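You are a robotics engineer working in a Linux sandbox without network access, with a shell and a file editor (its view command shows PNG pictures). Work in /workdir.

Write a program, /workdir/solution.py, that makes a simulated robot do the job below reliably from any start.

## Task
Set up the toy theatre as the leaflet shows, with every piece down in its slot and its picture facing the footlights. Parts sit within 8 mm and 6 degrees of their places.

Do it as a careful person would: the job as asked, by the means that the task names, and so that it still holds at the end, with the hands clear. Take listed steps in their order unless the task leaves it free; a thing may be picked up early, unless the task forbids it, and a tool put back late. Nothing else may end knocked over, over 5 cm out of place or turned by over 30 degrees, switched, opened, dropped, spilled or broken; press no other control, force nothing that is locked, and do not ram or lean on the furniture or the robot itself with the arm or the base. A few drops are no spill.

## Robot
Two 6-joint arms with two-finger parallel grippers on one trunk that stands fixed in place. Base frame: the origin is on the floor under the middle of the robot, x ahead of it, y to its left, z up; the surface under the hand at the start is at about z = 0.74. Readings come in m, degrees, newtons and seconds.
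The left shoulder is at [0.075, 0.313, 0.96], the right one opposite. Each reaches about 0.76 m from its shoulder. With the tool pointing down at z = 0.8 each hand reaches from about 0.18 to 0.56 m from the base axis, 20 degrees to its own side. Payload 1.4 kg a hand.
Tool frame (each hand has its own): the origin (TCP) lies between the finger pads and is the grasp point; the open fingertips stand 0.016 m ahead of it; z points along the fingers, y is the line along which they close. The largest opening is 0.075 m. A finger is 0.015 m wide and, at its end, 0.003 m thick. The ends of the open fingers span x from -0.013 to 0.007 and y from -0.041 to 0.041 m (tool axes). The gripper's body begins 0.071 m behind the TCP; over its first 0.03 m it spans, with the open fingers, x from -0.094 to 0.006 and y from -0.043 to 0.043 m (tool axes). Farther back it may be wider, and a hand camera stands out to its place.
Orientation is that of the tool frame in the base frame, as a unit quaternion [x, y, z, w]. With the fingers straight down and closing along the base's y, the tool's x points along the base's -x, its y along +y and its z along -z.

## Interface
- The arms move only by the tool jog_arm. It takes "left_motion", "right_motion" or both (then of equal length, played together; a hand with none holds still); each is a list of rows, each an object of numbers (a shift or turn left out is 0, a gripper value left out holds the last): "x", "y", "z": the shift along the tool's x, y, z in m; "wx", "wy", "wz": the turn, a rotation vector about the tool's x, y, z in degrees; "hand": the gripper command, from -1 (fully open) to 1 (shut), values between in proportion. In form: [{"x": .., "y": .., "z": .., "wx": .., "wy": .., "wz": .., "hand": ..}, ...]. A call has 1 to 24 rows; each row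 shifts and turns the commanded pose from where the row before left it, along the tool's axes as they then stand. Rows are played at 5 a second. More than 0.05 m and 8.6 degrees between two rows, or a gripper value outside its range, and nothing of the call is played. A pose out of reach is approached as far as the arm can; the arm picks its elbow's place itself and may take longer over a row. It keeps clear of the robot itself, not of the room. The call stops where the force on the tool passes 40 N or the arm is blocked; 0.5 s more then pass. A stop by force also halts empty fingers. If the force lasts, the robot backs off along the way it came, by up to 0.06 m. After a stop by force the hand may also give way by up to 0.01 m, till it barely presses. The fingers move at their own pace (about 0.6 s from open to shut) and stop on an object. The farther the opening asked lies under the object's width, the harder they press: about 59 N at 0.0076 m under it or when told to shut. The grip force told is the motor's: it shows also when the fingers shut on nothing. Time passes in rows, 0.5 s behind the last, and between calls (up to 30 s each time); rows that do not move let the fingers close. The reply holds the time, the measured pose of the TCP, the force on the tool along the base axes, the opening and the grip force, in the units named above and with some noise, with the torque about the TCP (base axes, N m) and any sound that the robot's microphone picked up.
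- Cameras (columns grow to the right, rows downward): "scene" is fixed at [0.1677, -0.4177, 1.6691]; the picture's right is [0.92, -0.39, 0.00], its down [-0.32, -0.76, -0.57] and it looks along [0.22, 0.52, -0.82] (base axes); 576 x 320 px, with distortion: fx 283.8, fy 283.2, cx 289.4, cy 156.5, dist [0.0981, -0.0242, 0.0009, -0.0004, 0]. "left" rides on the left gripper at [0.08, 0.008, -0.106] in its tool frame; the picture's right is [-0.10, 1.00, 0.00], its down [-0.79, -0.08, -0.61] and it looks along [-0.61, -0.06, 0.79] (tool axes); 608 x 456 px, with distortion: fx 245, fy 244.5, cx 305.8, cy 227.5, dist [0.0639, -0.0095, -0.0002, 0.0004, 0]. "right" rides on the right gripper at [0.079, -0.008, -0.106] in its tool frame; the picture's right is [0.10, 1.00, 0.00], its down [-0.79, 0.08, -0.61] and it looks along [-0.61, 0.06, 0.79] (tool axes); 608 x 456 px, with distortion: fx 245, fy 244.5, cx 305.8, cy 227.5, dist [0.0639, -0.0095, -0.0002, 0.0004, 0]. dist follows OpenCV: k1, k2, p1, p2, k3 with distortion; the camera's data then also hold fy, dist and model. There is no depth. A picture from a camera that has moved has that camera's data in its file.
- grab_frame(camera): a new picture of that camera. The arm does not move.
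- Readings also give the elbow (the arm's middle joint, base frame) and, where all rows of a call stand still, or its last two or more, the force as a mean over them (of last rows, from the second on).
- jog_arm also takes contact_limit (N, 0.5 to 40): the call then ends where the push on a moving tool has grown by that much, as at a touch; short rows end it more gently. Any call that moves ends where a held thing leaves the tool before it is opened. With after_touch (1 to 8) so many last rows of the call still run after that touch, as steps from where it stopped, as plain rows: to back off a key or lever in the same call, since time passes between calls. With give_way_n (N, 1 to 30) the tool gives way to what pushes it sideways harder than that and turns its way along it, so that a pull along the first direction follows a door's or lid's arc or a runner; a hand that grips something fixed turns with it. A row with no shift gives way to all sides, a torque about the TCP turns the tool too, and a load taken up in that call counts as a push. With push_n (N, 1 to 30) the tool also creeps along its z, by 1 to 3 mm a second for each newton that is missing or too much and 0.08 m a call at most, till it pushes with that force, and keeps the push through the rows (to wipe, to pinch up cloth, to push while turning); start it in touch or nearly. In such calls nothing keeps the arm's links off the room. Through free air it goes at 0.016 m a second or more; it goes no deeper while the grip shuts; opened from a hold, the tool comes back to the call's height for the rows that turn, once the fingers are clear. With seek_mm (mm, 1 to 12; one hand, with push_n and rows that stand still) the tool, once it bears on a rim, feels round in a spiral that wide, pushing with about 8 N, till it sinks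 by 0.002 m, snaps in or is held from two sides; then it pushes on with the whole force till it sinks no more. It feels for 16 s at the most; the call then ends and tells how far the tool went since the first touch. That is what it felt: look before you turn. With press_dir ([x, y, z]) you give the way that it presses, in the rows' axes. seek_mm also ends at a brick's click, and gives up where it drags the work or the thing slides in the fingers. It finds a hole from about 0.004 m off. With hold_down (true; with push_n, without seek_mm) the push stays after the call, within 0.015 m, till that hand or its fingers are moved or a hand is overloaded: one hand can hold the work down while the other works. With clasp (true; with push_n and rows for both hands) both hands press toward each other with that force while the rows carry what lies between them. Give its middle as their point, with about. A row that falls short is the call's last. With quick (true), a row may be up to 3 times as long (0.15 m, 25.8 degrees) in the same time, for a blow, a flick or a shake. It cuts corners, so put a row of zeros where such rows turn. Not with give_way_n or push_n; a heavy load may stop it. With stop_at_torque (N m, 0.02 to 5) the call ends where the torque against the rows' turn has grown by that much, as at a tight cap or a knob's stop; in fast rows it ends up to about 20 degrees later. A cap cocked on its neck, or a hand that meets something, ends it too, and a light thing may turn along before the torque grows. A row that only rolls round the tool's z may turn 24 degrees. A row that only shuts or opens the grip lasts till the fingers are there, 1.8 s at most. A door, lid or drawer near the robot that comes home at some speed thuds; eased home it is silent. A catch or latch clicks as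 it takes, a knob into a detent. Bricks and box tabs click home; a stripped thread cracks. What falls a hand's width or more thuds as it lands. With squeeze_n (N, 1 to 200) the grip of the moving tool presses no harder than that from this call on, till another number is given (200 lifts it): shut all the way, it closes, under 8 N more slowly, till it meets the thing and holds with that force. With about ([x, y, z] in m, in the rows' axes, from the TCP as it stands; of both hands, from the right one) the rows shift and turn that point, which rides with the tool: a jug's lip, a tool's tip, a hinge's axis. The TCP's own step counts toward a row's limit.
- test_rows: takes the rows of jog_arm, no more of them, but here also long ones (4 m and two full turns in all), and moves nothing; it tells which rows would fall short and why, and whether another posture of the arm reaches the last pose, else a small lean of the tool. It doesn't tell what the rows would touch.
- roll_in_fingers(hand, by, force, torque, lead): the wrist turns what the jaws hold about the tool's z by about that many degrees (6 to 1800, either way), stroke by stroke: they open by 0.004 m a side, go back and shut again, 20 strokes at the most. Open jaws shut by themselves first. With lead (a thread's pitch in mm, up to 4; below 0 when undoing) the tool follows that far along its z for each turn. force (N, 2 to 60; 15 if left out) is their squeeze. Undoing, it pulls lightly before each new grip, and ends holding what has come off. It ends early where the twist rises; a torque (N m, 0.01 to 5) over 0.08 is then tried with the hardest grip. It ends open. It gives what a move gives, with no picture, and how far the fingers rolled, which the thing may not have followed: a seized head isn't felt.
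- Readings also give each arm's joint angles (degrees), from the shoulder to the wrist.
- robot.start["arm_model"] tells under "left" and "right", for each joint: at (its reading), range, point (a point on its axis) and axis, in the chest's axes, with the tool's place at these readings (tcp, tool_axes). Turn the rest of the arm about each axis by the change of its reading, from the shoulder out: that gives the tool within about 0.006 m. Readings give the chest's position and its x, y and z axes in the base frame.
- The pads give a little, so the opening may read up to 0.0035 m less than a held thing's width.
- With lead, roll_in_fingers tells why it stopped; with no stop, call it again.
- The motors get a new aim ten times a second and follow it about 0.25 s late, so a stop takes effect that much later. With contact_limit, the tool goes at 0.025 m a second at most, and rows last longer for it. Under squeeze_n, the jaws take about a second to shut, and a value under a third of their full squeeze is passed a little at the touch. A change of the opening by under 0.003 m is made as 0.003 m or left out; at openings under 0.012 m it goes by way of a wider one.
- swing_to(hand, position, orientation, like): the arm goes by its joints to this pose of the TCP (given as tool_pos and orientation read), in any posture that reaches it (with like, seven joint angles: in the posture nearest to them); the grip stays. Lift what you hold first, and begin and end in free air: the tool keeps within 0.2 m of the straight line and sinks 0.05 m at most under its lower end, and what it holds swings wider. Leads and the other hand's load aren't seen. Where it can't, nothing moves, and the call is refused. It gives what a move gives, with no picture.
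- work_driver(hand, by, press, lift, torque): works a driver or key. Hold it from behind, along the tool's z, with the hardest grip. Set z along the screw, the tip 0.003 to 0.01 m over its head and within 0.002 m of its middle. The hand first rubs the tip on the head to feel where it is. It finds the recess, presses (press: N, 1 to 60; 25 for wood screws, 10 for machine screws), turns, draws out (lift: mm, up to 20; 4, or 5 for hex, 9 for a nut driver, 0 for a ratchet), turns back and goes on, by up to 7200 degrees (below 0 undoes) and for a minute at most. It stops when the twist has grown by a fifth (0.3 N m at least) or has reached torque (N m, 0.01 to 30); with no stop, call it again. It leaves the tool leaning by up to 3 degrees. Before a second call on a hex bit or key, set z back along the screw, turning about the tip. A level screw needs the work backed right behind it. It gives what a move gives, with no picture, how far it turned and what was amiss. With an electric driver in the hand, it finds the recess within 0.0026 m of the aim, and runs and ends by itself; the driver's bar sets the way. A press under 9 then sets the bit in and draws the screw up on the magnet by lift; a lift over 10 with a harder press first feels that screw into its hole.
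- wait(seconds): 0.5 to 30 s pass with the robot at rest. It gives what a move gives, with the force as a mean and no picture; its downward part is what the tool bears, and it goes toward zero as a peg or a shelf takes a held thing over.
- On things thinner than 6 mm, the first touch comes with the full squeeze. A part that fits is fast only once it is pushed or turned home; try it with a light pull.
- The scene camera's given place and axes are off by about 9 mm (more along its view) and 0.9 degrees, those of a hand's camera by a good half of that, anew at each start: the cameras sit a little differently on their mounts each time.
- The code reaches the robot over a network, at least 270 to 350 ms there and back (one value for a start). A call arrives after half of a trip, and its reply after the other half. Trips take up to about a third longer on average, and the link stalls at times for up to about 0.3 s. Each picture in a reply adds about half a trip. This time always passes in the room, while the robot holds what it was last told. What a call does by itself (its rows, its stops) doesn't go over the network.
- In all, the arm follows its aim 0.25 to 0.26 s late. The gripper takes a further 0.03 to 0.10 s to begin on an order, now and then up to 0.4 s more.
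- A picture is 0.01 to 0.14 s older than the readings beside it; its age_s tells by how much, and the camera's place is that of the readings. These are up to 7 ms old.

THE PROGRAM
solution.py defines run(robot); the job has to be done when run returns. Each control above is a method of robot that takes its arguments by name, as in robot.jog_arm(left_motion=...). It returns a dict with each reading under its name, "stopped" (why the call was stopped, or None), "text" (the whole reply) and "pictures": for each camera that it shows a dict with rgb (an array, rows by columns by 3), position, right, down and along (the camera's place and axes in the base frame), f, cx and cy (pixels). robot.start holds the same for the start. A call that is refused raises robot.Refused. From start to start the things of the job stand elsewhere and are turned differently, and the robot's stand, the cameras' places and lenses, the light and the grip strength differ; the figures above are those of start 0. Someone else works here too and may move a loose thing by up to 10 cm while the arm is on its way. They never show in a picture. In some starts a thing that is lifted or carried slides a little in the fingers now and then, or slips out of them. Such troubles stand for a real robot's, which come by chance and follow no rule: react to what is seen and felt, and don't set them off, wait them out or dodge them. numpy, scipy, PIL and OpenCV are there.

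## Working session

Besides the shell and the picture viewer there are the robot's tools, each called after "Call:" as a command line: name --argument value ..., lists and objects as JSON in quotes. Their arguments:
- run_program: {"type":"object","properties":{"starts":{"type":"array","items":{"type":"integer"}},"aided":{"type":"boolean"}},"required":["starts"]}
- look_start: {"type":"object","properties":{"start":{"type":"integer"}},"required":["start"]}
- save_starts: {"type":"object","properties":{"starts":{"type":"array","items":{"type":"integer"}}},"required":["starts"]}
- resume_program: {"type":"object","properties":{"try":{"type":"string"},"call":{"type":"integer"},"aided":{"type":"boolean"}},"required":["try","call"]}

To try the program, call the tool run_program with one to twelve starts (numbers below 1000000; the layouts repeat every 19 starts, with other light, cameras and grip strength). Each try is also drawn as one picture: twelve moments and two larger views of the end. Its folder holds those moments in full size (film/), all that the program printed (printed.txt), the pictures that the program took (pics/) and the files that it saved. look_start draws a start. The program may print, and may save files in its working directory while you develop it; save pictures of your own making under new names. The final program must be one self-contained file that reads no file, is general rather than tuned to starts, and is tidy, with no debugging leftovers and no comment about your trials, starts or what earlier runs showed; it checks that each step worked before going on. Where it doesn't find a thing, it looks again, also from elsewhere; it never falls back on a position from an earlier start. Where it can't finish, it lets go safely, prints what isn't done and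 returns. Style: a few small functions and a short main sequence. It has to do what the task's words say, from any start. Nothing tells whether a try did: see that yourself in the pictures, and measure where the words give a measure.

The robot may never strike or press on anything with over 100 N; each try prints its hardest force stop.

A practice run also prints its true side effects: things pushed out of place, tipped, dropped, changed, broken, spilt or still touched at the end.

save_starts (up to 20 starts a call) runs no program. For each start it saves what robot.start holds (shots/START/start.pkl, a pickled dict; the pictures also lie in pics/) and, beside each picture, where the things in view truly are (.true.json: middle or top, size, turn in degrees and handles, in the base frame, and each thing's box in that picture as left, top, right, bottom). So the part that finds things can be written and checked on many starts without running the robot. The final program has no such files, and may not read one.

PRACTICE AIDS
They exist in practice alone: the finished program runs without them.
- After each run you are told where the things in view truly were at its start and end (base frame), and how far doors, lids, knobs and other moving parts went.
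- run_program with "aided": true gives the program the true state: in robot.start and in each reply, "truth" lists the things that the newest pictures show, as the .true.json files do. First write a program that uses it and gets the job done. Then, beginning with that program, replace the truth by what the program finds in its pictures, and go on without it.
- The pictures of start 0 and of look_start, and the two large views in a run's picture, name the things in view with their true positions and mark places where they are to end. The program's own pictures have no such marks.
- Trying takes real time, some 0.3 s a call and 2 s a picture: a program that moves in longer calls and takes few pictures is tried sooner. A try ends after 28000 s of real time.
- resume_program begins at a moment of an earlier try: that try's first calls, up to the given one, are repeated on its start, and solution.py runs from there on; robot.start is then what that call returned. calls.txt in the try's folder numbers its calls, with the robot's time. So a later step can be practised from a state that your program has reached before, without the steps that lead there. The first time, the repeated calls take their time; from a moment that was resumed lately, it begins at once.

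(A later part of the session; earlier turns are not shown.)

```bash
cd /workdir && wc -l src/* && cat src/80_grips*
```

```text
    73 src/00_head.py
   256 src/10_things.py
   115 src/20_arm.py
   181 src/30_scene.py
   283 src/40_vision.py
   126 src/50_motion.py
   188 src/60_paths.py
   289 src/70_looking.py
   208 src/80_grips.py
    84 src/84_fallen.py
    90 src/85_finding.py
   263 src/90_actions.py
    71 src/99_main.py
  2227 total


# ---------------------------------------------------------------- choosing grips
# Costs come in arrays with a row for each arm and a column for each grip. What can't be done costs infinity.

REGRIP, HANDOVER, BY_EDGES = 5.0, 9.0, 12.0


def tool_at(point, y, z):
    pose = rigid(point)
    pose[:3, :3] = np.c_[np.cross(y, z), y, z]
    return pose


def spots_near_outline(shape, step, least, most):
    """Points of a grid in a cutout's middle plane that lie so far outside its outline."""
    spots = step * np.stack(np.meshgrid(np.arange(-75, 76), np.arange(-15, 101), [0.0]), -1).reshape(-1, 3)
    away = shape.read(shape.field, spots)
    return spots[(away > least) & (away < most)]


def face_grips(shape):
    """Grips that pinch a cutout by its faces: the best one for each slant of the hand and each stretch of the outline."""
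    spots = spots_near_outline(shape, 0.004, -0.015, 0.005)
    pad = np.stack(np.meshgrid([-0.009, -0.003, 0.003], [0.0], [-0.006, 0.001, 0.008, 0.014]), -1).reshape(-1, 3)
    hand, best = hand_balls(0.005), {}
    for slant, flip in product(range(-110, 111, 10), (1, -1)):
        turn = tool_at(np.zeros(3), flip * UP, np.array([np.sin(slant * DEG), -np.cos(slant * DEG), 0]))
        cover = np.mean(shape.read(shape.field, spots[:, None] + carried(turn, pad)) < -0.001, 1)
        balls = spots[:, None] + carried(turn, hand[:, :3])
        body = (shape.distance(balls) - hand[:, 3])[:, hand[:, 2] < -0.06].min(1)
        over_foot = (balls[..., 1] - hand[:, 3]).min(1)
        faults = 3 * (1 - cover) + 12 * np.abs(spots[:, 0]) + 0.003 * abs(slant) + 0.008 / np.clip(over_foot, MM, 0.02)
        for i in sorted(np.flatnonzero((cover > 0.45) & (body > 0.008) & (over_foot > 0.004)), key=lambda i: -faults[i]):
            best[(slant, flip, *np.round(10 * spots[i, :2] / norm(shape.high - shape.low)))] = shifted(turn, spots[i]), faults[i], 0.005
    return list(best.values())


def edge_grips(shape):
    """Grips that take a fallen cutout from above by two opposite edges: the best one for each part of it."""
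    def away(points):
        return shape.read(shape.field, points)

    spots = spots_near_outline(shape, 0.002, 0.0035, 0.006)
    outward = unit(np.stack([away(spots + step) - away(spots - step) for step in 0.003 * np.eye(3)], -1))
    bend = np.abs(sum(away(spots + sign * 0.008 * np.cross(outward, UP)) - away(spots) for sign in (-1, 1)))
    middles, ways, widths = (spots[:, None] + spots) / 2, unit(spots[:, None] - spots), cdist(spots, spots) - away(spots)[:, None] - away(spots)
    square = (ways * outward[:, None]).sum(2) * (away(spots[:, None] + 0.008 * ways) > 0.007)
    faults = 6 + 30 * (2 - square - square.T) + 300 * (bend[:, None] + bend) + 30 * norm(middles - shape.middle)
    pairs = np.argwhere((np.minimum(square, square.T) > 0.95) & (widths > 0.012) & (widths < 0.067) & (away(middles) < -0.004) & (faults < 11))
    best = {(*np.round(middles[i, j] / 0.03), *np.round(ways[i, j])): (i, j) for i, j in pairs[np.argsort(-faults[tuple(pairs.T)])]}
    return [(tool_at(middles[at], ways[at], side * UP) @ rigid(turn=(0, slant * DEG, 0)) @ rigid((0, 0, -0.017 - 0.07 * MM * abs(slant))),
             faults[at] + 0.05 * abs(slant), widths[at]) for at in best.values() for side in (-1, 1) for slant in (-20, 0, 20)]


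def lamp_grips():
    """Grips that take a footlight by its barrel, or else by its bulb or its peg."""
    kinds = [(slant, 0.0075, 0.0125, 0, 2 * LAMP.RADIUS) for slant in range(-40, 41, 10)]
    kinds += [(sign * slant, 0.01, 0.0115, 1, 2 * LAMP.RADIUS) for slant in range(45, 70, 5) for sign in (-1, 1)]
    kinds += [(sign * slant, 0.007, 0.01, 1, 2 * LAMP.RADIUS) for slant in range(70, 131, 10) for sign in (-1, 1)]
    kinds += [(slant, LAMP.BULB, 0.012, 4, 2 * LAMP.BULB_RADIUS) for slant in range(-40, 41, 10)]
    kinds += [(slant, -0.0105, 0.01, 1, 2 * LAMP.PEG_RADIUS) for slant in range(80, 211, 10)]
    return [(rigid((0, height, 0), (0, 0, slant * DEG)) @ tool_at((0, back, 0), UP, [0, -1, 0]), fault + 0.01 * abs(slant), width)
            for slant, height, back, fault, width in kinds]


def fitting_slots(name):
    """The slots or sockets that a part fits, as names of boards and places on them."""
    if name in LAMPS:
        return [('stage', standing(*place)) for place in LAMP_SEATS] + [(board, standing(*LAMP_STOCK)) for board in HOLDERS]
    own = CUTOUTS[name]
    if len(own.tabs) > 1:
        fits = [(own, 0)]
    else:
        fits = [(piece, middle) for piece in CUTOUTS.values() for middle, length in piece.tabs if 0 <= length - own.tabs[0][1] <= 10]
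    return [(board, standing(x + middle, y) @ rigid(turn=(0, turn, 0)))
            for piece, middle in fits for board, x, y in (piece.stock, ('stage', *piece.seat)) for turn in (0, np.pi)]


class Part:
    """Something to be seated: its place on the stage, the turns that leave it as it is, and its grips (tool poses in its own axes)."""

    def __init__(self, name, place):
        self.name, self.shape, self.seat, self.slots = name, SHAPES[name], standing(*place), fitting_slots(name)
        self.is_lamp, self.depth = self.shape is LAMP, -self.shape.low[1]
        self.turns = np.array([rigid(turn=(0, turn * DEG, 0)) for turn in range(0, 360 if self.is_lamp else 1, 10)])
        self.grips, self.faults, self.widths = map(np.array, zip(*(lamp_grips() if self.is_lamp else face_grips(self.shape) + edge_grips(self.shape))))
        self.points = self.shape.balls()[0]
        self.outline = self.points[::1 + len(self.points) // 40]
        self.feet = self.points[self.points[:, 1] < self.points[:, 1].min() + MM]

    def by_edges(self, width):
        return not self.is_lamp and width > 0.01

    @contextmanager
    def trying(self, index):
        """A grip that leads to trouble, and those like it, become less likely to be chosen again."""
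        try:
            yield
        except Trouble:
            grip = self.grips[index]
            self.faults += 1.5 * ((norm(self.grips[:, :3, 3] - grip[:3, 3]) < 0.02) & (self.grips[:, :3, 2] @ grip[:3, 2] > 0.96))
            raise

    @cached_property
    def hands(self):
        return np.array([carried(grip, hand_balls(width + AJAR / 2)[:, :3]) for grip, width in zip(self.grips, self.widths)])

    def handover_costs(self, grip, width):
        """For each turn and grip, the cost of taking it while the other hand has the given one."""
        hand = hand_balls(width + AJAR / 2)
        gaps = [(cdist(self.hands.reshape(-1, 3), carried(turn.T @ grip, hand[:, :3])) - hand[:, 3]).min(1) for turn in self.turns]
        gaps = (np.reshape(gaps, (len(gaps), -1, len(hand))) - hand[:, 3]).min(2)
        return np.where(gaps > (0.006 if self.is_lamp else 0.012), HANDOVER + 0.08 / np.clip(gaps, MM, 0.05), np.inf)

    @cached_property
    def all_handover_costs(self):
        return np.array([self.handover_costs(grip, width).min(0) for grip, width in zip(self.grips, self.widths)])


def strain(space, poses):
    """What speaks against each column of tool poses: nearness to a joint's limit or to a thing."""
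    q = space.arm.reach(poses)
    room, clear = space.arm.room(q).min(0), np.zeros(q.shape[1])
    reached = room > 2 * DEG
    clear[reached] = space.clearance(q[:, reached].reshape(-1, 6)).reshape(len(q), -1).min(0)
    return np.where(clear > 1.5 * MM, 10 * MM / np.maximum(clear, MM) + 8 * DEG / np.maximum(room, DEG), np.inf)


def working_strain(arm, part, tools, width):
    """The strain of taking a part, or of leaving it, with the tool at each of these poses."""
    space = Space(arm, None, width + AJAR, without=arm.scene.things[part.name])
    poses = np.array([tools, shifted(tools, UP * (part.depth + 0.008)), tools @ BACK_OFF]).reshape(3, -1, 4, 4)
    return strain(space, poses).reshape(tools.shape[:-2]) + BY_EDGES * part.by_edges(width)


def costs_at(shop, part, pose):
    costs, widths = np.zeros((2, len(part.grips))), np.round(part.widths / 0.003) * 0.003
    for (row, arm), width in product(enumerate(shop.arms.values()), set(widths)):
        costs[row, widths == width] = working_strain(arm, part, pose @ part.turns[:, None] @ part.grips[widths == width], width).min(0)
    return costs


def best_turn(arm, part, pose, index=None):
    """The strain of a grip, or of the one that the hand has, on a part at a pose; and the turn of the part that suits it best."""
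    grip, width = arm.grip() if index is None else (part.grips[index], part.widths[index])
    costs = working_strain(arm, part, pose @ part.turns @ grip, width)
    return costs.min(), part.turns[np.argmin(costs)]


def gap_around(shop, points, but):
    return min(shape.distance(carried(inverse(pose), points)).min()
               for shape, pose in [(thing.shape, thing.pose()) for thing in shop.things.values() if thing not in but] + [STAND])


def rests(shop, part):
    """Where a part can wait while the grip is changed: the free slots or sockets that fit it, as boards and places on them."""
    places = [(shop.things[name], place) for name, place in part.slots]
    return [(board, place) for board, place in places
            if gap_around(shop, carried(board.pose() @ place, part.points), (shop.things[part.name], board)) > 0.015]


def by_rests(shop, part, seating):
    """For each rest: its board and place, the costs of leaving the part there, and the cost of going on from there to the seat."""
    for board, place in rests(shop, part):
        leaving = costs_at(shop, part, board.pose() @ place)
        yield board, place, leaving, REGRIP + (board is shop.things['stage']) + (leaving + part.faults + seating).min()


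def with_handover(part, seating):
    return np.minimum(seating, (part.all_handover_costs + (part.faults + seating[::-1])[:, None]).min(2))


def first_grip(shop, part):
    """The cost of the cheapest way from where a part is to its seat, and the arm and the index of the grip that it begins with."""
    taking = costs_at(shop, part, shop.things[part.name].pose()) + part.faults
    onward = seating = costs_at(shop, part, shop.things['stage'].pose() @ part.seat)
    if np.isfinite(taking.min()) and (taking + onward).min() > taking.min() + seating.min() + REGRIP:
        onward = np.min([seating] + [leaving + rest for _, _, leaving, rest in by_rests(shop, part, seating)], 0)
    for handovers in (1, 2):
        if (taking + onward).min() > taking.min() + seating.min() + handovers * HANDOVER + 2:
            onward = with_handover(part, onward)
    side, index = np.unravel_index(np.argmin(taking + onward), taking.shape)
    return (taking + onward).min(), list(shop.arms.values())[side], index


def random_poses(low, high, count):
    poses = np.tile(np.eye(4), (count, 1, 1))
    poses[:, :3, :3], poses[:, :3, 3] = Rotation.from_quat(RNG.standard_normal((count, 4))).as_matrix(), RNG.uniform(low, high, (count, 3))
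    return poses


def meeting(giver, taker, grip, width):
    """A posture in which one arm holds a thing out so that the other can take it with this grip."""
    thing = giver.load
    tools = random_poses((0.22, -0.25, 0.88), (0.5, 0.25, 1.2), 60000)
    ways = [np.array([poses, poses @ BACK_OFF]) for poses in (tools, tools @ thing.local @ grip)]
    postures = [arm.reach(way) for arm, way in zip((giver, taker), ways)]
    room = np.minimum(giver.room(postures[0]), taker.room(postures[1])).min(0)
    good = np.argsort(-room)[:min(250, (room > 5 * DEG).sum())]
    spaces = Space(giver), Space(taker, None, width + AJAR, without=thing)
    costs = sum(3 * strain(space, way[:, good]) for space, way in zip(spaces, ways)) + norm((postures[0][0, good] - giver.q) * LEVERS)
    for i in good[np.argsort(costs)][:np.isfinite(costs).sum()]:
        (mine, radii), theirs = giver.balls(postures[0][:, i]), taker.balls(postures[1][:, i], width + AJAR)
        radii = radii + 0.015 * (np.arange(len(radii)) >= len(radii) - LINK_BALLS)
        if gap_between((mine.reshape(-1, 3), np.tile(radii, 2)), (theirs[0].reshape(-1, 3), np.tile(theirs[1], 2))) > 0.004:
            return postures[0][0, i]
    raise Trouble('the hands have no place to meet')
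```

```bash
cd /workdir && cat src/90_actions* src/99_main*
```

```text
# ---------------------------------------------------------------- handling things

TAPS = [np.sqrt(max(n - 1, 0)) * MM * np.array([np.sin(2.4 * n), np.cos(2.4 * n)]) for n in range(10)]
PRESSES = np.array([(1, 0), (8, 1), (15, 2)]) * MM
IN_HAND = spread([1.2, 0.2, 1.2], [0.3, 1.2, 0.3])


def near(shop, arm, tool):
    """Brings an arm to the open space that is nearest to a tool pose."""
    q = arm.reach(tool)
    if arm.room(q) < 0:
        raise Trouble(f'a place is beyond the {arm.side} arm')
    shop.go(arm, way_out(Space(arm, shop.other(arm) if shop.other(arm).load else None), q)[0][-1])


def grasp(shop, arm, part, index, turn=np.eye(4)):
    """Shuts a hand on a part, and returns the grip as it came out. For a grip by the edges the fingertips feel for the ground."""
    thing, grip, width = shop.things[part.name], turn @ part.grips[index], part.widths[index]
    by_edges = part.by_edges(width)
    arm.set_gap(width + AJAR)
    near(shop, arm, thing.pose() @ grip @ BACK_OFF)
    view = shop.look(arm.side)
    if not shop.holding(thing):
        confirm(shop, view, thing)
    shop.go(arm, arm.reach(thing.pose() @ grip @ BACK_OFF))
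    shop.look(arm.side)
    arm.line(thing.pose() @ grip @ rigid((0, 0, 0.007 * by_edges)), 0.005, free=not by_edges)
    arm.set_gap(0)
    if abs(arm.gap + MM - width) > (7 if by_edges else 2.2) * MM:
        arm.release()
        view = examine(shop, arm, part, thing.pose())
        confirm(shop, view, thing)
        if view.shares.get(thing, 1) < 0.45:
            shop.lose(thing)
        raise Trouble(f'the fingers missed the {part.name}')
    miss = twist_between(thing.pose() @ grip, arm.pose()) * [1, 0, 1, 0, 1, 0]
    return grip @ rigid(miss[:3], miss[3:])


def hold(arm, thing, grip):
    thing.put(arm.link, inverse(grip), spread(0, 2) if thing.shape is LAMP else spread(2, 4) * (arm.gap > 0.01))
    thing.doubt(IN_HAND, arm.pose())
    arm.load, arm.setbacks = thing, 0
    arm.servo.doubt(0.15 * DEG)


def take(shop, part):
    cost, arm, index = first_grip(shop, part)
    if np.isinf(cost):
        raise Trouble(f'the {part.name} cannot be reached')
    with part.trying(index):
        thing = shop.things[part.name]
        hold(arm, thing, grasp(shop, arm, part, index, best_turn(arm, part, thing.pose(), index)[1]))
        arm.line(shifted(arm.pose(), UP * (part.depth + 0.008)), 0.004)


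def hand_over(shop, giver, part, index):
    thing, taker = giver.load, shop.other(giver)
    turn = part.turns[np.argmin(part.handover_costs(*giver.grip())[:, index])]
    with part.trying(index):
        shop.go(giver, meeting(giver, taker, turn @ part.grips[index], part.widths[index]))
        confirm(shop, examine(shop, taker, part, thing.pose()), thing)
        hold(taker, thing, grasp(shop, taker, part, index, turn))
        giver.release()


def lay_down(shop, arm, part, pose):
    thing = arm.load
    pose = pose @ best_turn(arm, part, pose)[1]
    near(shop, arm, shifted(pose @ inverse(thing.local), UP * 0.015))
    shop.look(arm.side)
    arm.line([shifted(pose @ inverse(thing.local), UP * z) for z in (0.015, MM)], 0.004)
    put_loose(shop.scene, part.name, pose).may_have_slid(3, 6)
    arm.release()


def off_place(part, pose, place):
    """Where a part's feet are, from their place at the bottom of a slot: how far aside they are, and how high the highest is."""
    offsets = carried(pose, part.feet) - carried(place, part.feet)
    return offsets[:, :2].mean(0), offsets[:, 2].max()


def insert(shop, arm, part, board, place):
    """Lowers a held part lightly into a slot. Where it meets the rim, it is lifted and tried again, each time a little farther aside.

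    Once it has found the slot's mouth, it is pressed home from there.
    """
    def tool(height, aside=(0, 0)):
        return board.pose() @ rigid((*aside, height)) @ place @ turn @ inverse(thing.local)

    def offset():
        return off_place(part, inverse(board.pose()) @ thing.pose(), place)

    thing, watcher, hover = arm.load, shop.watcher(arm), part.depth + 0.012
    turn = best_turn(arm, part, board.pose() @ place)[1]
    near(shop, arm, tool(hover))
    confirm(shop, shop.look(arm.side), board)
    if watcher is not arm:
        confirm(shop, examine(shop, watcher, part, tool(part.depth) @ thing.local, arm.reach(tool(part.depth))), thing)
    if np.isinf(working_strain(arm, part, tool(0), arm.gap + MM)):
        raise Trouble(f'the {part.name} has shifted in the fingers')
    shop.go(arm, arm.reach(tool(hover)))
    for aside in TAPS:
        confirm(shop, shop.look(arm.side), board)
        arm.line(tool(part.depth + 0.005, aside), 0.003)
        shop.look(watcher.side)
        arm.line([tool(part.depth + 0.002, aside), tool(part.depth - 0.01, aside)], 0.003, free=False)
        for lead, wiggle in PRESSES:
            shop.look(watcher.side)
            mouth, height = offset()
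            if height > part.depth - 0.0016:
                break
            arm.line([tool(z, mouth + wiggle * way) for z, way in zip(np.linspace(height, -lead, len(RING)), RING)], free=False)
            if offset()[1] < 0.004:
                thing.put(board, place, IN_SLOT)
                arm.release()
                return check_slot(shop, part, board, place)
        arm.line(shifted(arm.pose(), UP * (hover - offset()[1])), 0.004)
    arm.setbacks += 1
    raise Trouble(f'the {part.name} does not go into its slot')


def check_slot(shop, part, board, place):
    """Measures whether a part has come to rest down in a slot."""
    thing = shop.things[part.name]
    arms = sorted(shop.arms.values(), key=lambda arm: -norm(arm.pose()[:3, 3] - thing.pose()[:3, 3]))
    for attempt, arm in enumerate(arms[:1] + arms[::-1]):
        thing.put(board, place, spread([2, 4, 1], 1.5))
        view = examine(shop, arm, part, thing.pose()) if attempt else shop.look(arm.side)
        confirm(shop, view, board)
        if view.shares.get(thing, 0) > 0.65:
            if off_place(part, thing.local, place)[1] > 0.004 or norm(carried(thing.local, part.points) - carried(place, part.points)).max() > 0.008:
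                raise Trouble(f'the {part.name} is not down in its slot')
            thing.put(board, shifted(place, [thing.local[0, 3] - place[0, 3], 0, 0]), IN_SLOT)
            return
    shop.lose(thing)
    raise Trouble(f'the {part.name} is not seen in its slot')


def carry_on(shop, arm, part):
    """Seats a held part, or else changes the grip in the cheapest way. Tells whether the part is seated."""
    stage = shop.things['stage']
    direct = best_turn(arm, part, stage.pose() @ part.seat)[0] + 2 * HANDOVER * arm.setbacks
    options = [(direct, insert, (stage, part.seat))]
    if direct > REGRIP:
        seating = costs_at(shop, part, stage.pose() @ part.seat)
        options += [(best_turn(arm, part, board.pose() @ place)[0] + rest + HANDOVER * arm.setbacks, insert, (board, place))
                    for board, place, _, rest in by_rests(shop, part, seating)]
        for handovers in (1, 2):
            if min(option[0] for option in options) > seating.min() + handovers * HANDOVER + 2:
                onward = with_handover(part, seating) if handovers > 1 else seating
                costs = part.handover_costs(*arm.grip()).min(0) + part.faults + onward[list(SIDES).index(shop.other(arm).side)]
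                options.append((costs.min(), hand_over, (np.argmin(costs),)))
    cost, action, arguments = best = min(options, key=lambda option: option[0])
    if np.isinf(cost):
        raise Trouble(f'the {part.name} cannot be brought to its slot')
    action(shop, arm, part, *arguments)
    return best is options[0]


def put_aside(shop, arm, part):
    """Leaves a held part on a free spot of the table, as low down as the grip allows."""
    poses = random_poses((0.2, -0.55, 0), (0.55, 0.55, 0), 5000)
    poses = poses[shop.table.beyond(poses[:, :3, :3] @ part.shape.middle + poses[:, :3, 3]) < -0.06]
    poses[:, 2, 3] = TABLE_Z + (LAMP.RADIUS if part.is_lamp else 0.003) - (poses[:, 2, :3] @ part.points.T).min(1)
    heights = poses[:, 2, 3] + poses[:, 2, :3] @ part.points.mean(0)
    costs = strain(Space(arm), shifted(poses @ inverse(arm.load.local), UP * 0.006)[None]) + 100 * heights
    if np.isinf(costs.min()):
        raise Trouble(f'there is no room for the {part.name}')
    lay_down(shop, arm, part, poses[np.argmin(costs)])


# ---------------------------------------------------------------- bringing a board within reach

SLIDE_LIMIT, TURN_LIMIT = 0.042, 22


def awkwardness(shop, board, parts, enough=np.inf):
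    """How far it goes beyond an easy reach to take the parts from a board or from beside it, or to seat them on it, each in its turn."""
    before, stage, total = shop.scene.state(), shop.things['stage'], 0
    for part in parts:
        thing = shop.things[part.name]
        if (board in (stage, thing.parent) or thing.parent is None) and total < enough:
            costs = costs_at(shop, part, stage.pose() @ part.seat if board is stage else thing.pose()) + part.faults - part.faults.min()
            total += np.clip(costs.min() - 3.5, 0, 15)
        thing.parent, thing.local = stage, part.seat
    shop.scene.restore(before)
    return total


def slides_freely(shop, board, goal):
    moving, way = shop.scene.with_riders(board), twist_between(board.pose(), goal)
    points = np.vstack([board.shape.edges(None)[0][::5]] + [carried(thing.local, thing.shape.balls()[0]) for thing in moving[1:]])
    gaps = [gap_around(shop, carried(board.pose() @ rigid(way[:3] * t, way[3:] * t), points), moving) for t in np.linspace(0, 1, 4)]
    return min(gaps) > min(gaps[0] - MM, 0.01)


def best_handle(shop, board, goal, parts):
    """The cost of sliding a board by a cutout that stands in it, with the arm, that part and the index of the grip.

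    The pinch bears little torque, so the grip should lie on the line along which the table's friction acts.
    """
    start, way, options = board.pose(), twist_between(board.pose(), goal), [(np.inf,)]
    pull = np.r_[way[:2], 0.15 ** 2 * way[5]] / np.hypot(norm(way[:2]), 0.15 * way[5])
    for part, arm in product(parts, shop.arms.values()):
        thing = shop.things.get(part.name)
        if thing and thing.parent is board and not part.is_lamp:
            x, y, height = (thing.local @ part.grips)[:, :3, 3].T
            costs = np.where(part.widths < 0.01, part.faults / 3, np.inf) + 60 * np.abs(pull[2] - x * pull[1] + y * pull[0]) + 40 * height
            for board.local in (goal, start):
                tools = thing.pose() @ part.grips
                costs += strain(Space(arm, None, 0.005 + AJAR, without=thing), np.array([tools, tools @ BACK_OFF]))
            options.append((costs.min(), arm, part, np.argmin(costs)))
    return min(options, key=lambda option: option[0])


def better_place(shop, board, parts, left):
    """A place close to a board's own from which its parts are easier to reach, and the handle to slide it by; or None."""
    start, home, best = board.pose(), shop.homes[board.name], None
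    least = awkwardness(shop, board, left)
    shifts = [np.zeros(3)] + [size * SLIDE_LIMIT * np.array([-np.cos(a), np.sin(a), 0]) for size in (0.5, 1) for a in np.arange(-2, 3) * 35 * DEG]
    for shift, turn in product(shifts if least > 2 else [], np.array([0, -0.5, 0.5, -1, 1]) * TURN_LIMIT * DEG):
        goal = shifted(home @ rigid(turn=(0, 0, turn)), shift)
        if norm(twist_between(start, goal) * [1, 1, 0, 0, 0, 0.15]) > 0.01 and slides_freely(shop, board, goal):
            board.local = goal
            cost = 1 + awkwardness(shop, board, left, least)
            board.local = start
            handle = best_handle(shop, board, goal, parts) if cost < least else (np.inf,)
            if cost + handle[0] / 4 < least:
                least, best = cost + handle[0] / 4, (goal, *handle[1:])
    return best


def slide(shop, board, goal, arm, part, index):
    """Slides a board over the table. The soft arm lags behind its aim, so the aim is carried on by what is still missing."""
    with part.trying(index):
        grasp(shop, arm, part, index)
    held, lead = inverse(board.pose()) @ arm.pose(), np.eye(4)
    try:
        for _ in range(3):
            arm.line(goal @ lead @ held, 0.003, free=False)
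            x, y, _, _, _, turn = twist_between(board.pose(), arm.pose() @ inverse(held))
            board.local = board.local @ rigid((x, y, 0), (0, 0, turn))
            board.may_have_slid(6, 3)
            confirm(shop, shop.look(arm.side), board)
            x, y, _, _, _, turn = twist_between(board.pose(), goal)
            if np.hypot(x, y) < 0.004 and abs(turn) < 2.5 * DEG:
                break
            lead = lead @ rigid(0.7 * np.clip([x, y, 0], -0.015, 0.015), (0, 0, 0.7 * np.clip(turn, -8 * DEG, 8 * DEG)))
    finally:
        arm.line(arm.pose(), free=False)
        arm.release()
        board.may_have_slid(2, 1)
    shop.look(arm.side)


def bring_within_reach(shop, parts, left):
    for name in ('stage', *HOLDERS):
        plan = better_place(shop, shop.things[name], parts, left)
        if plan:
            slide(shop, shop.things[name], *plan)


# ---------------------------------------------------------------- the job

def share_out_sockets(shop, lamps):
    """Gives each footlight the socket that makes the two easiest to seat."""
    def effort(places):
        for lamp, place in zip(lamps, places):
            lamp.seat = standing(*place)
        return sum(min(first_grip(shop, lamp)[0], 100) for lamp in lamps)

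    effort(min(permutations(LAMP_SEATS), key=effort))


def advance(shop, parts, left):
    """Takes the next step with the first of the parts that are left. Tells whether that part is now seated."""
    part = left[0]
    for name in shop.homes:
        shop.things[name].may_have_slid(0.7, 0.2)
    find_boards(shop)
    for missing in parts:
        if missing.name not in shop.things:
            (find_lamp if missing.is_lamp else find_cutout)(shop, missing)
    arm = shop.holding(shop.things[part.name])
    if arm:
        return carry_on(shop, arm, part)
    if part is parts[0]:
        share_out_sockets(shop, parts[:2])
    if shop.things[part.name].parent and not part.is_lamp:
        bring_within_reach(shop, parts, left)
    elif np.isinf(first_grip(shop, part)[0]):
        bring_within_reach(shop, parts, [part])
    take(shop, part)
    return False


def install(shop, parts, left):
    """Works on the first of the parts that are left until it is seated. Tells whether that came about."""
    for _ in range(16):
        try:
            if advance(shop, parts, left):
                return True
        except Trouble as trouble:
            print(f'{left[0].name}: {trouble}')
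            shop.recover()
    return False


def finish(shop, left):
    """Lays down what a hand still holds, and takes both hands away."""
    for arm in shop.arms.values():
        try:
            if arm.load:
                put_aside(shop, arm, left[0])
            shop.rest(arm)
        except Trouble as trouble:
            print(f'The {arm.side} hand could not be cleared: {trouble}')


def run(robot):
    shop = Workshop(robot)
    parts = [Part(name, place) for name, place in zip(LAMPS, LAMP_SEATS)] + [Part(name, piece.seat) for name, piece in CUTOUTS.items()]
    left = list(parts)
    for camera in ('scene', 'left', 'right'):
        shop.look(camera, robot.start['pictures'][camera])
    with suppress(Trouble):
        survey(shop)
    while left and install(shop, parts, left):
        left.pop(0)
    finish(shop, left)
    print('Not done: ' + ', '.join(part.name for part in left) if left else 'The theatre is set up.')
```

```bash
cd /workdir && cat src/00_head.py src/20_arm.py src/50_motion.py
```

```text
"""Sets up the toy theatre: finds the boards, then seats every part in the order of the leaflet.

Lengths are in metres and angles in radians; only the drawings of the things are in millimetres.
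"""
from contextlib import contextmanager, suppress
from functools import cached_property
from itertools import permutations, product
from types import SimpleNamespace

import cv2
import numpy as np
from scipy.spatial.distance import cdist
from scipy.spatial.transform import Rotation

MM = 0.001
DEG = np.pi / 180
UP = np.array([0.0, 0.0, 1.0])
RNG = np.random.default_rng(1)


# ---------------------------------------------------------------- poses

def rigid(shift=(0, 0, 0), turn=(0, 0, 0)):
    pose = np.eye(4)
    pose[:3, :3] = cv2.Rodrigues(np.array(turn, float))[0]
    pose[:3, 3] = shift
    return pose


def inverse(pose):
    return np.linalg.inv(pose)


def carried(pose, points):
    return points @ pose[:3, :3].T + pose[:3, 3]


def twist_between(a, b):
    """Shift and turn from pose a to pose b, in the axes of a."""
    step = inverse(a) @ b
    return np.r_[step[:3, 3], Rotation.from_matrix(step[:3, :3]).as_rotvec()]


def adjoint(pose):
    """Takes a twist in the axes of the pose to the outer axes."""
    out = np.zeros((6, 6))
    out[:3, :3] = out[3:, 3:] = pose[:3, :3]
    out[:3, 3:] = np.cross(pose[:3, 3], pose[:3, :3].T).T
    return out


def carried_twists(twists, point):
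    """How a point moves with each of the twists (columns)."""
    return twists[:3] + np.cross(twists[3:].T, point).T


def norm(vectors):
    return np.sqrt((vectors * vectors).sum(-1))


def unit(vectors):
    return vectors / np.maximum(norm(vectors), 1e-12)[..., None]


def spread(shift_mm, turn_deg):
    """Standard deviations of a twist."""
    return np.r_[np.ones(3) * MM * shift_mm, np.ones(3) * DEG * turn_deg]


def sliding(shift_mm, turn_deg):
    """The same for a thing that stays level."""
    return spread([shift_mm, shift_mm, 0], [0, 0, turn_deg])


# ---------------------------------------------------------------- the arms
# Joint angles are counted so that both arms are alike: swing, shoulder, elbow, pitch, yaw and roll.

SIDES = {'left': 1, 'right': -1}
UPPER_ARM, FOREARM, FOREARM_KINK, WRIST = 0.264, 0.2522, 13.76 * DEG, 0.074
WRIST_TO_TCP = np.array([0.0444, 0, 0.1662])
JOINT_LOW = np.array([-110, -60, 28, -88, -84, -118]) * DEG
JOINT_HIGH = np.array([110, 118, 165, 88, 84, 118]) * DEG
OPEN = 0.075
LINK_BALLS = 12


def camera_mount(side):
    sign = SIDES[side]
    return rigid((0.0795, 0.0078 * sign, -0.1057), (0, 0, (90 + 5.59 * sign) * DEG)) @ rigid(turn=(-37.76 * DEG, 0, 0))


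def finger_outlines(gap):
    """The two fingers as their own camera sees them, from the inner root round the tip to the outer root."""
    one = np.array([(-46, 2, -30.4), (-18.4, 0.4, 1.4), (-5.3, 0.3, 15.6), (4.5, 0.5, 16), (6.1, 2.7, 16.1), (5.9, 7.9, -11.5), (6.7, 23.1, -50.4)])
    one = one * MM + [0, gap / 2, 0]
    return one, (one * [1, -1, 1])[::-1]


def shoulder(side):
    return np.array([0.06, 0.3 * SIDES[side], 0.96])


def arm_geometry(side, q):
    """Tool pose, and a point on and the direction of each joint's axis. Takes many postures at once."""
    def leaning(angle):
        return ahead * np.sin(angle)[..., None] + UP * np.cos(angle)[..., None]

    swing, lift, bend, pitch, yaw, roll = np.moveaxis(q, -1, 0)
    ahead = np.stack([np.cos(swing), np.sin(swing), 0 * swing], -1)
    across = np.cross(UP, ahead)
    root = shoulder(side) + 0 * ahead
    top = root + 0.02 * ahead
    elbow = top + UPPER_ARM * leaning(lift)
    wrist = elbow + FOREARM * leaning(lift + bend - FOREARM_KINK)
    link = leaning(lift + bend + pitch)
    centre = wrist + WRIST * link
    normal = np.cross(link, across)
    z = link * np.cos(yaw)[..., None] + across * np.sin(yaw)[..., None]
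    x = -normal * np.cos(roll)[..., None] + np.cross(normal, z) * np.sin(roll)[..., None]
    pose = np.zeros(swing.shape + (4, 4))
    pose[..., :3, :] = np.stack([x, np.cross(z, x), z, centre + WRIST_TO_TCP[0] * x + WRIST_TO_TCP[2] * z], -1)
    pose[..., 3, 3] = 1
    return pose, np.stack([root, top, elbow, wrist, centre, centre], -2), np.stack([UP + 0 * x, across, across, across, normal, z], -2)


def tool_pose(side, q):
    return arm_geometry(side, q)[0]


def joint_angles(side, pose):
    """The posture that brings the tool to a pose. Takes many poses at once."""
    x, y, z, tcp = np.moveaxis(pose[..., :3, :], -1, 0)
    centre = tcp - WRIST_TO_TCP[0] * x - WRIST_TO_TCP[2] * z - shoulder(side)
    swing = np.arctan2(centre[..., 1], centre[..., 0])
    ahead = np.stack([np.cos(swing), np.sin(swing), 0 * swing], -1)
    across = np.cross(UP, ahead)
    slope = np.arctan2((z * ahead).sum(-1), z[..., 2]) % (2 * np.pi)
    normal = np.cross(ahead * np.sin(slope)[..., None] + UP * np.cos(slope)[..., None], across)
    out = norm(centre[..., :2]) - 0.02 - WRIST * np.sin(slope)
    high = centre[..., 2] - WRIST * np.cos(slope)
    fold = np.arccos(np.clip((out ** 2 + high ** 2 - UPPER_ARM ** 2 - FOREARM ** 2) / (2 * UPPER_ARM * FOREARM), -1, 1))
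    lift = np.arctan2(out, high) - np.arctan2(FOREARM * np.sin(fold), UPPER_ARM + FOREARM * np.cos(fold))
    bend = fold + FOREARM_KINK
    yaw = np.arcsin(np.clip((z * across).sum(-1), -1, 1))
    roll = np.arctan2((y * normal).sum(-1), -(x * normal).sum(-1))
    return np.stack([swing, lift, bend, slope - lift - bend, yaw, roll], -1)


def joint_room(q):
    """How far a posture is from the nearest joint limit, or from having the wrist over the shoulder."""
    lift, bend, pitch = q[..., 1], q[..., 2], q[..., 3]
    out = 0.02 + UPPER_ARM * np.sin(lift) + FOREARM * np.sin(lift + bend - FOREARM_KINK) + WRIST * np.sin(lift + bend + pitch)
    return np.minimum(np.minimum(q - JOINT_LOW, JOINT_HIGH - q).min(-1), (out - 0.07) / 0.3)


def hand_balls(gap):
    """Balls (x, y, z, radius in the tool's axes) that fill the fingers, the gripper and its camera."""
    finger = [(13, 1.5, 3, (3.5, -0.5, -4.5)), (5, 2, 4, (3, -4, -10.5)), (-6, 3, 5, (2, -8, -19)), (-18, 5, 7, (0, -14, -27)),
              (-33, 8, 9.5, (-2, -20, -38)), (-52, 12, 13, (-6, -26, -46, -66))]
    balls = [(x, sign * (gap / 2 / MM + y), z, r) for z, y, r, xs in finger for x in xs for sign in (-1, 1)]
    balls += [(x, y, -82, 18) for x in (-9, -32, -56, -79) for y in (-34, 0, 34)]
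    balls += [(-44, 0, z, 33) for z in (-110, -140, -170)]
    balls += [(x, 0, -122, 10) for x in (0, 20, 40, 60)] + [(92, 0, -120, 22)]
    return np.array(balls) * MM


def arm_balls(side, q, gap):
    """Centres (base axes) and radii of balls that fill the hand and the arm; the hand's come first."""
    pose, joints, axes = arm_geometry(side, q)
    hand = hand_balls(gap)
    top, elbow, wrist, centre = (joints[..., i, :] for i in (1, 2, 3, 4))
    links = [(centre + 0.055 * axes[..., 4, :], 0.035), (centre + 0.08 * axes[..., 4, :], 0.035), (wrist, 0.042), (elbow, 0.05)]
    links += [(wrist + (elbow - wrist) * t, 0.038) for t in (0.2, 0.4, 0.6, 0.8)]
    links += [(elbow + (top - elbow) * t, 0.045) for t in (0.25, 0.5, 0.75, 1)]
    in_hand = hand[:, :3] @ np.swapaxes(pose[..., :3, :3], -1, -2) + pose[..., None, :3, 3]
    return np.concatenate([in_hand, np.stack([p for p, _ in links], -2)], -2), np.r_[hand[:, 3], [r for _, r in links]]


def read_posture(side, reading):
    sign, angles = SIDES[side], np.array(reading[side + '_joint angles'])
    pose = tool_pose(side, np.array([-sign * angles[0], angles[1], angles[3], angles[4], sign * (angles[5] - 90), -sign * angles[6]]) * DEG)
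    pose[:3, 3] = reading[side + '_tool_pos']
    return joint_angles(side, pose)


def camera_pose(picture):
    return rigid(picture['position'], Rotation.from_matrix(np.c_[picture['right'], picture['down'], picture['along']]).as_rotvec())


# ---------------------------------------------------------------- moving an arm

AJAR = 0.017
BACK_OFF = rigid((0, 0, -0.035))


class Trouble(Exception):
    """A step didn't go as planned."""


class Servo:
    """Each joint rests short of its command by a bias and a friction band; both are learnt from move to move."""

    def __init__(self):
        self.values = np.c_[np.zeros(6), [0.3, 0.8, 0.4, 0.3, 0.4, 0.5]] * DEG
        self.covariance = np.tile(np.diag([0.4, 0.07]) ** 2, (6, 1, 1)) * DEG ** 2

    def lead(self, ways):
        return self.values[:, 0] + self.values[:, 1] * ways

    def doubt(self, deviation):
        self.covariance[:, 0, 0] += deviation ** 2

    def learn(self, ways, short, scatter):
        slopes = np.c_[np.ones(6), ways]
        gain = np.einsum('jab,jb->ja', self.covariance, slopes)
        total = (gain * slopes).sum(1) + (scatter + 0.5 * (1 - np.abs(ways)) * self.values[:, 1]) ** 2
        self.values = self.values + gain * ((short - self.lead(ways)) / total)[:, None]
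        self.covariance = self.covariance - gain[:, :, None] * gain[:, None] / total[:, None, None]


class Arm:
    def __init__(self, robot, scene, side):
        self.robot, self.scene, self.side = robot, scene, side
        self.link = Linkage(scene, side, read_posture(side, robot.start))
        self.camera = Frame(scene, self.link, camera_mount(side), spread(np.array([3, 3, 8]), 0.3))
        self.servo, self.aim = Servo(), self.link.q
        self.reading, self.load, self.setbacks, self.calibrated = robot.start, None, 0, False

    @property
    def q(self):
        return self.link.q

    @property
    def gap(self):
        return self.reading[self.side + '_finger_gap']

    def grip(self):
        """The tool's pose in the axes of its load, and the load's width."""
        return inverse(self.load.local), self.gap + MM

    def pose(self, q=None):
        """True tool poses at read postures."""
        return self.link.foot.pose() @ tool_pose(self.side, (self.q if q is None else q) + self.link.offsets())

    def reach(self, poses):
        """Read postures for true tool poses."""
        return joint_angles(self.side, inverse(self.link.foot.pose()) @ poses) - self.link.offsets()

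    def room(self, q):
        return np.minimum(joint_room(q), joint_room(q + self.link.offsets()))

    def balls(self, q=None, gap=None):
        centres, radii = arm_balls(self.side, (self.q if q is None else q) + self.link.offsets(), self.gap if gap is None else gap)
        return carried(self.link.foot.pose(), centres), radii

    def jog(self, rows, may_stop=False, **options):
        try:
            self.reading = self.robot.jog_arm(**{self.side + '_motion': rows}, **options)
        except self.robot.Refused as refusal:
            raise Trouble(f'a move was refused: {refusal}')
        self.link.went_to(read_posture(self.side, self.reading))
        if self.reading['stopped'] or 'out of reach' in self.reading['text']:
            self.lose_aim()
            if not may_stop:
                raise Trouble(f'the {self.side} arm was stopped: {self.reading["stopped"] or "out of reach"}')

    def lose_aim(self):
        self.aim = self.q
        self.servo.doubt(0.5 * DEG)

    def follow(self, postures, free=True, **options):
        """Goes through the postures, one a row. Joints are led by what their friction holds back."""
        postures = np.vstack([self.q, postures])
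        ways, aims = np.zeros(6), [self.aim]
        for before, after in zip(postures, postures[1:]):
            ways = np.clip(ways + (after - before) / (0.1 * DEG), -1, 1)
            aims.append(np.clip(after + self.servo.lead(ways), JOINT_LOW + 0.3 * DEG, JOINT_HIGH - 0.3 * DEG))
        rows = [row for a, b in zip(aims, aims[1:]) for row in self.rows(a, b)]
        for first in range(0, len(rows), 24):
            self.jog(rows[first:first + 24], **options)
        self.aim = aims[-1]
        self.servo.doubt(0.05 * DEG)
        if free:
            self.servo.learn(ways, self.aim - self.q, 0.25 * DEG + 0.25 * min(norm(postures[-1] - postures[-2]), DEG))

    def rows(self, a, b):
        step = twist_between(tool_pose(self.side, a), tool_pose(self.side, b))
        if norm(step[:3]) > 0.049 or norm(step[3:]) > 8.4 * DEG:
            return self.rows(a, (a + b) / 2) + self.rows((a + b) / 2, b)
        return [dict(zip(('x', 'y', 'z', 'wx', 'wy', 'wz'), map(float, [*step[:3], *step[3:] / DEG])))]

    def line(self, goals, step=0.008, **options):
        """Takes the tool in straight lines through true poses."""
        poses = [self.pose()]
        for goal in np.reshape(goals, (-1, 4, 4)):
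            start, way = poses[-1], twist_between(poses[-1], goal)
            count = int(max(norm(way[:3]), 0.15 * norm(way[3:])) / step) + 1
            poses += [start @ rigid(way[:3] * t, way[3:] * t) for t in np.arange(1, count + 1) / count]
        postures = self.reach(np.array(poses[1:]))
        if joint_room(postures).min() < min(-1 * DEG, joint_room(self.q)):
            raise Trouble(f'a short move is beyond the {self.side} arm')
        self.follow(postures, **options)

    def set_gap(self, gap):
        self.jog([{'hand': float(1 - 2 * min(gap / OPEN, 1))}])

    def release(self):
        """Opens the fingers, and draws them back if the arm has room for that."""
        self.load = None
        self.set_gap(self.gap + MM + AJAR)
        self.servo.doubt(0.15 * DEG)
        if self.room(self.reach(self.pose() @ BACK_OFF)) > 0:
            self.line(self.pose() @ BACK_OFF, 0.006)
```

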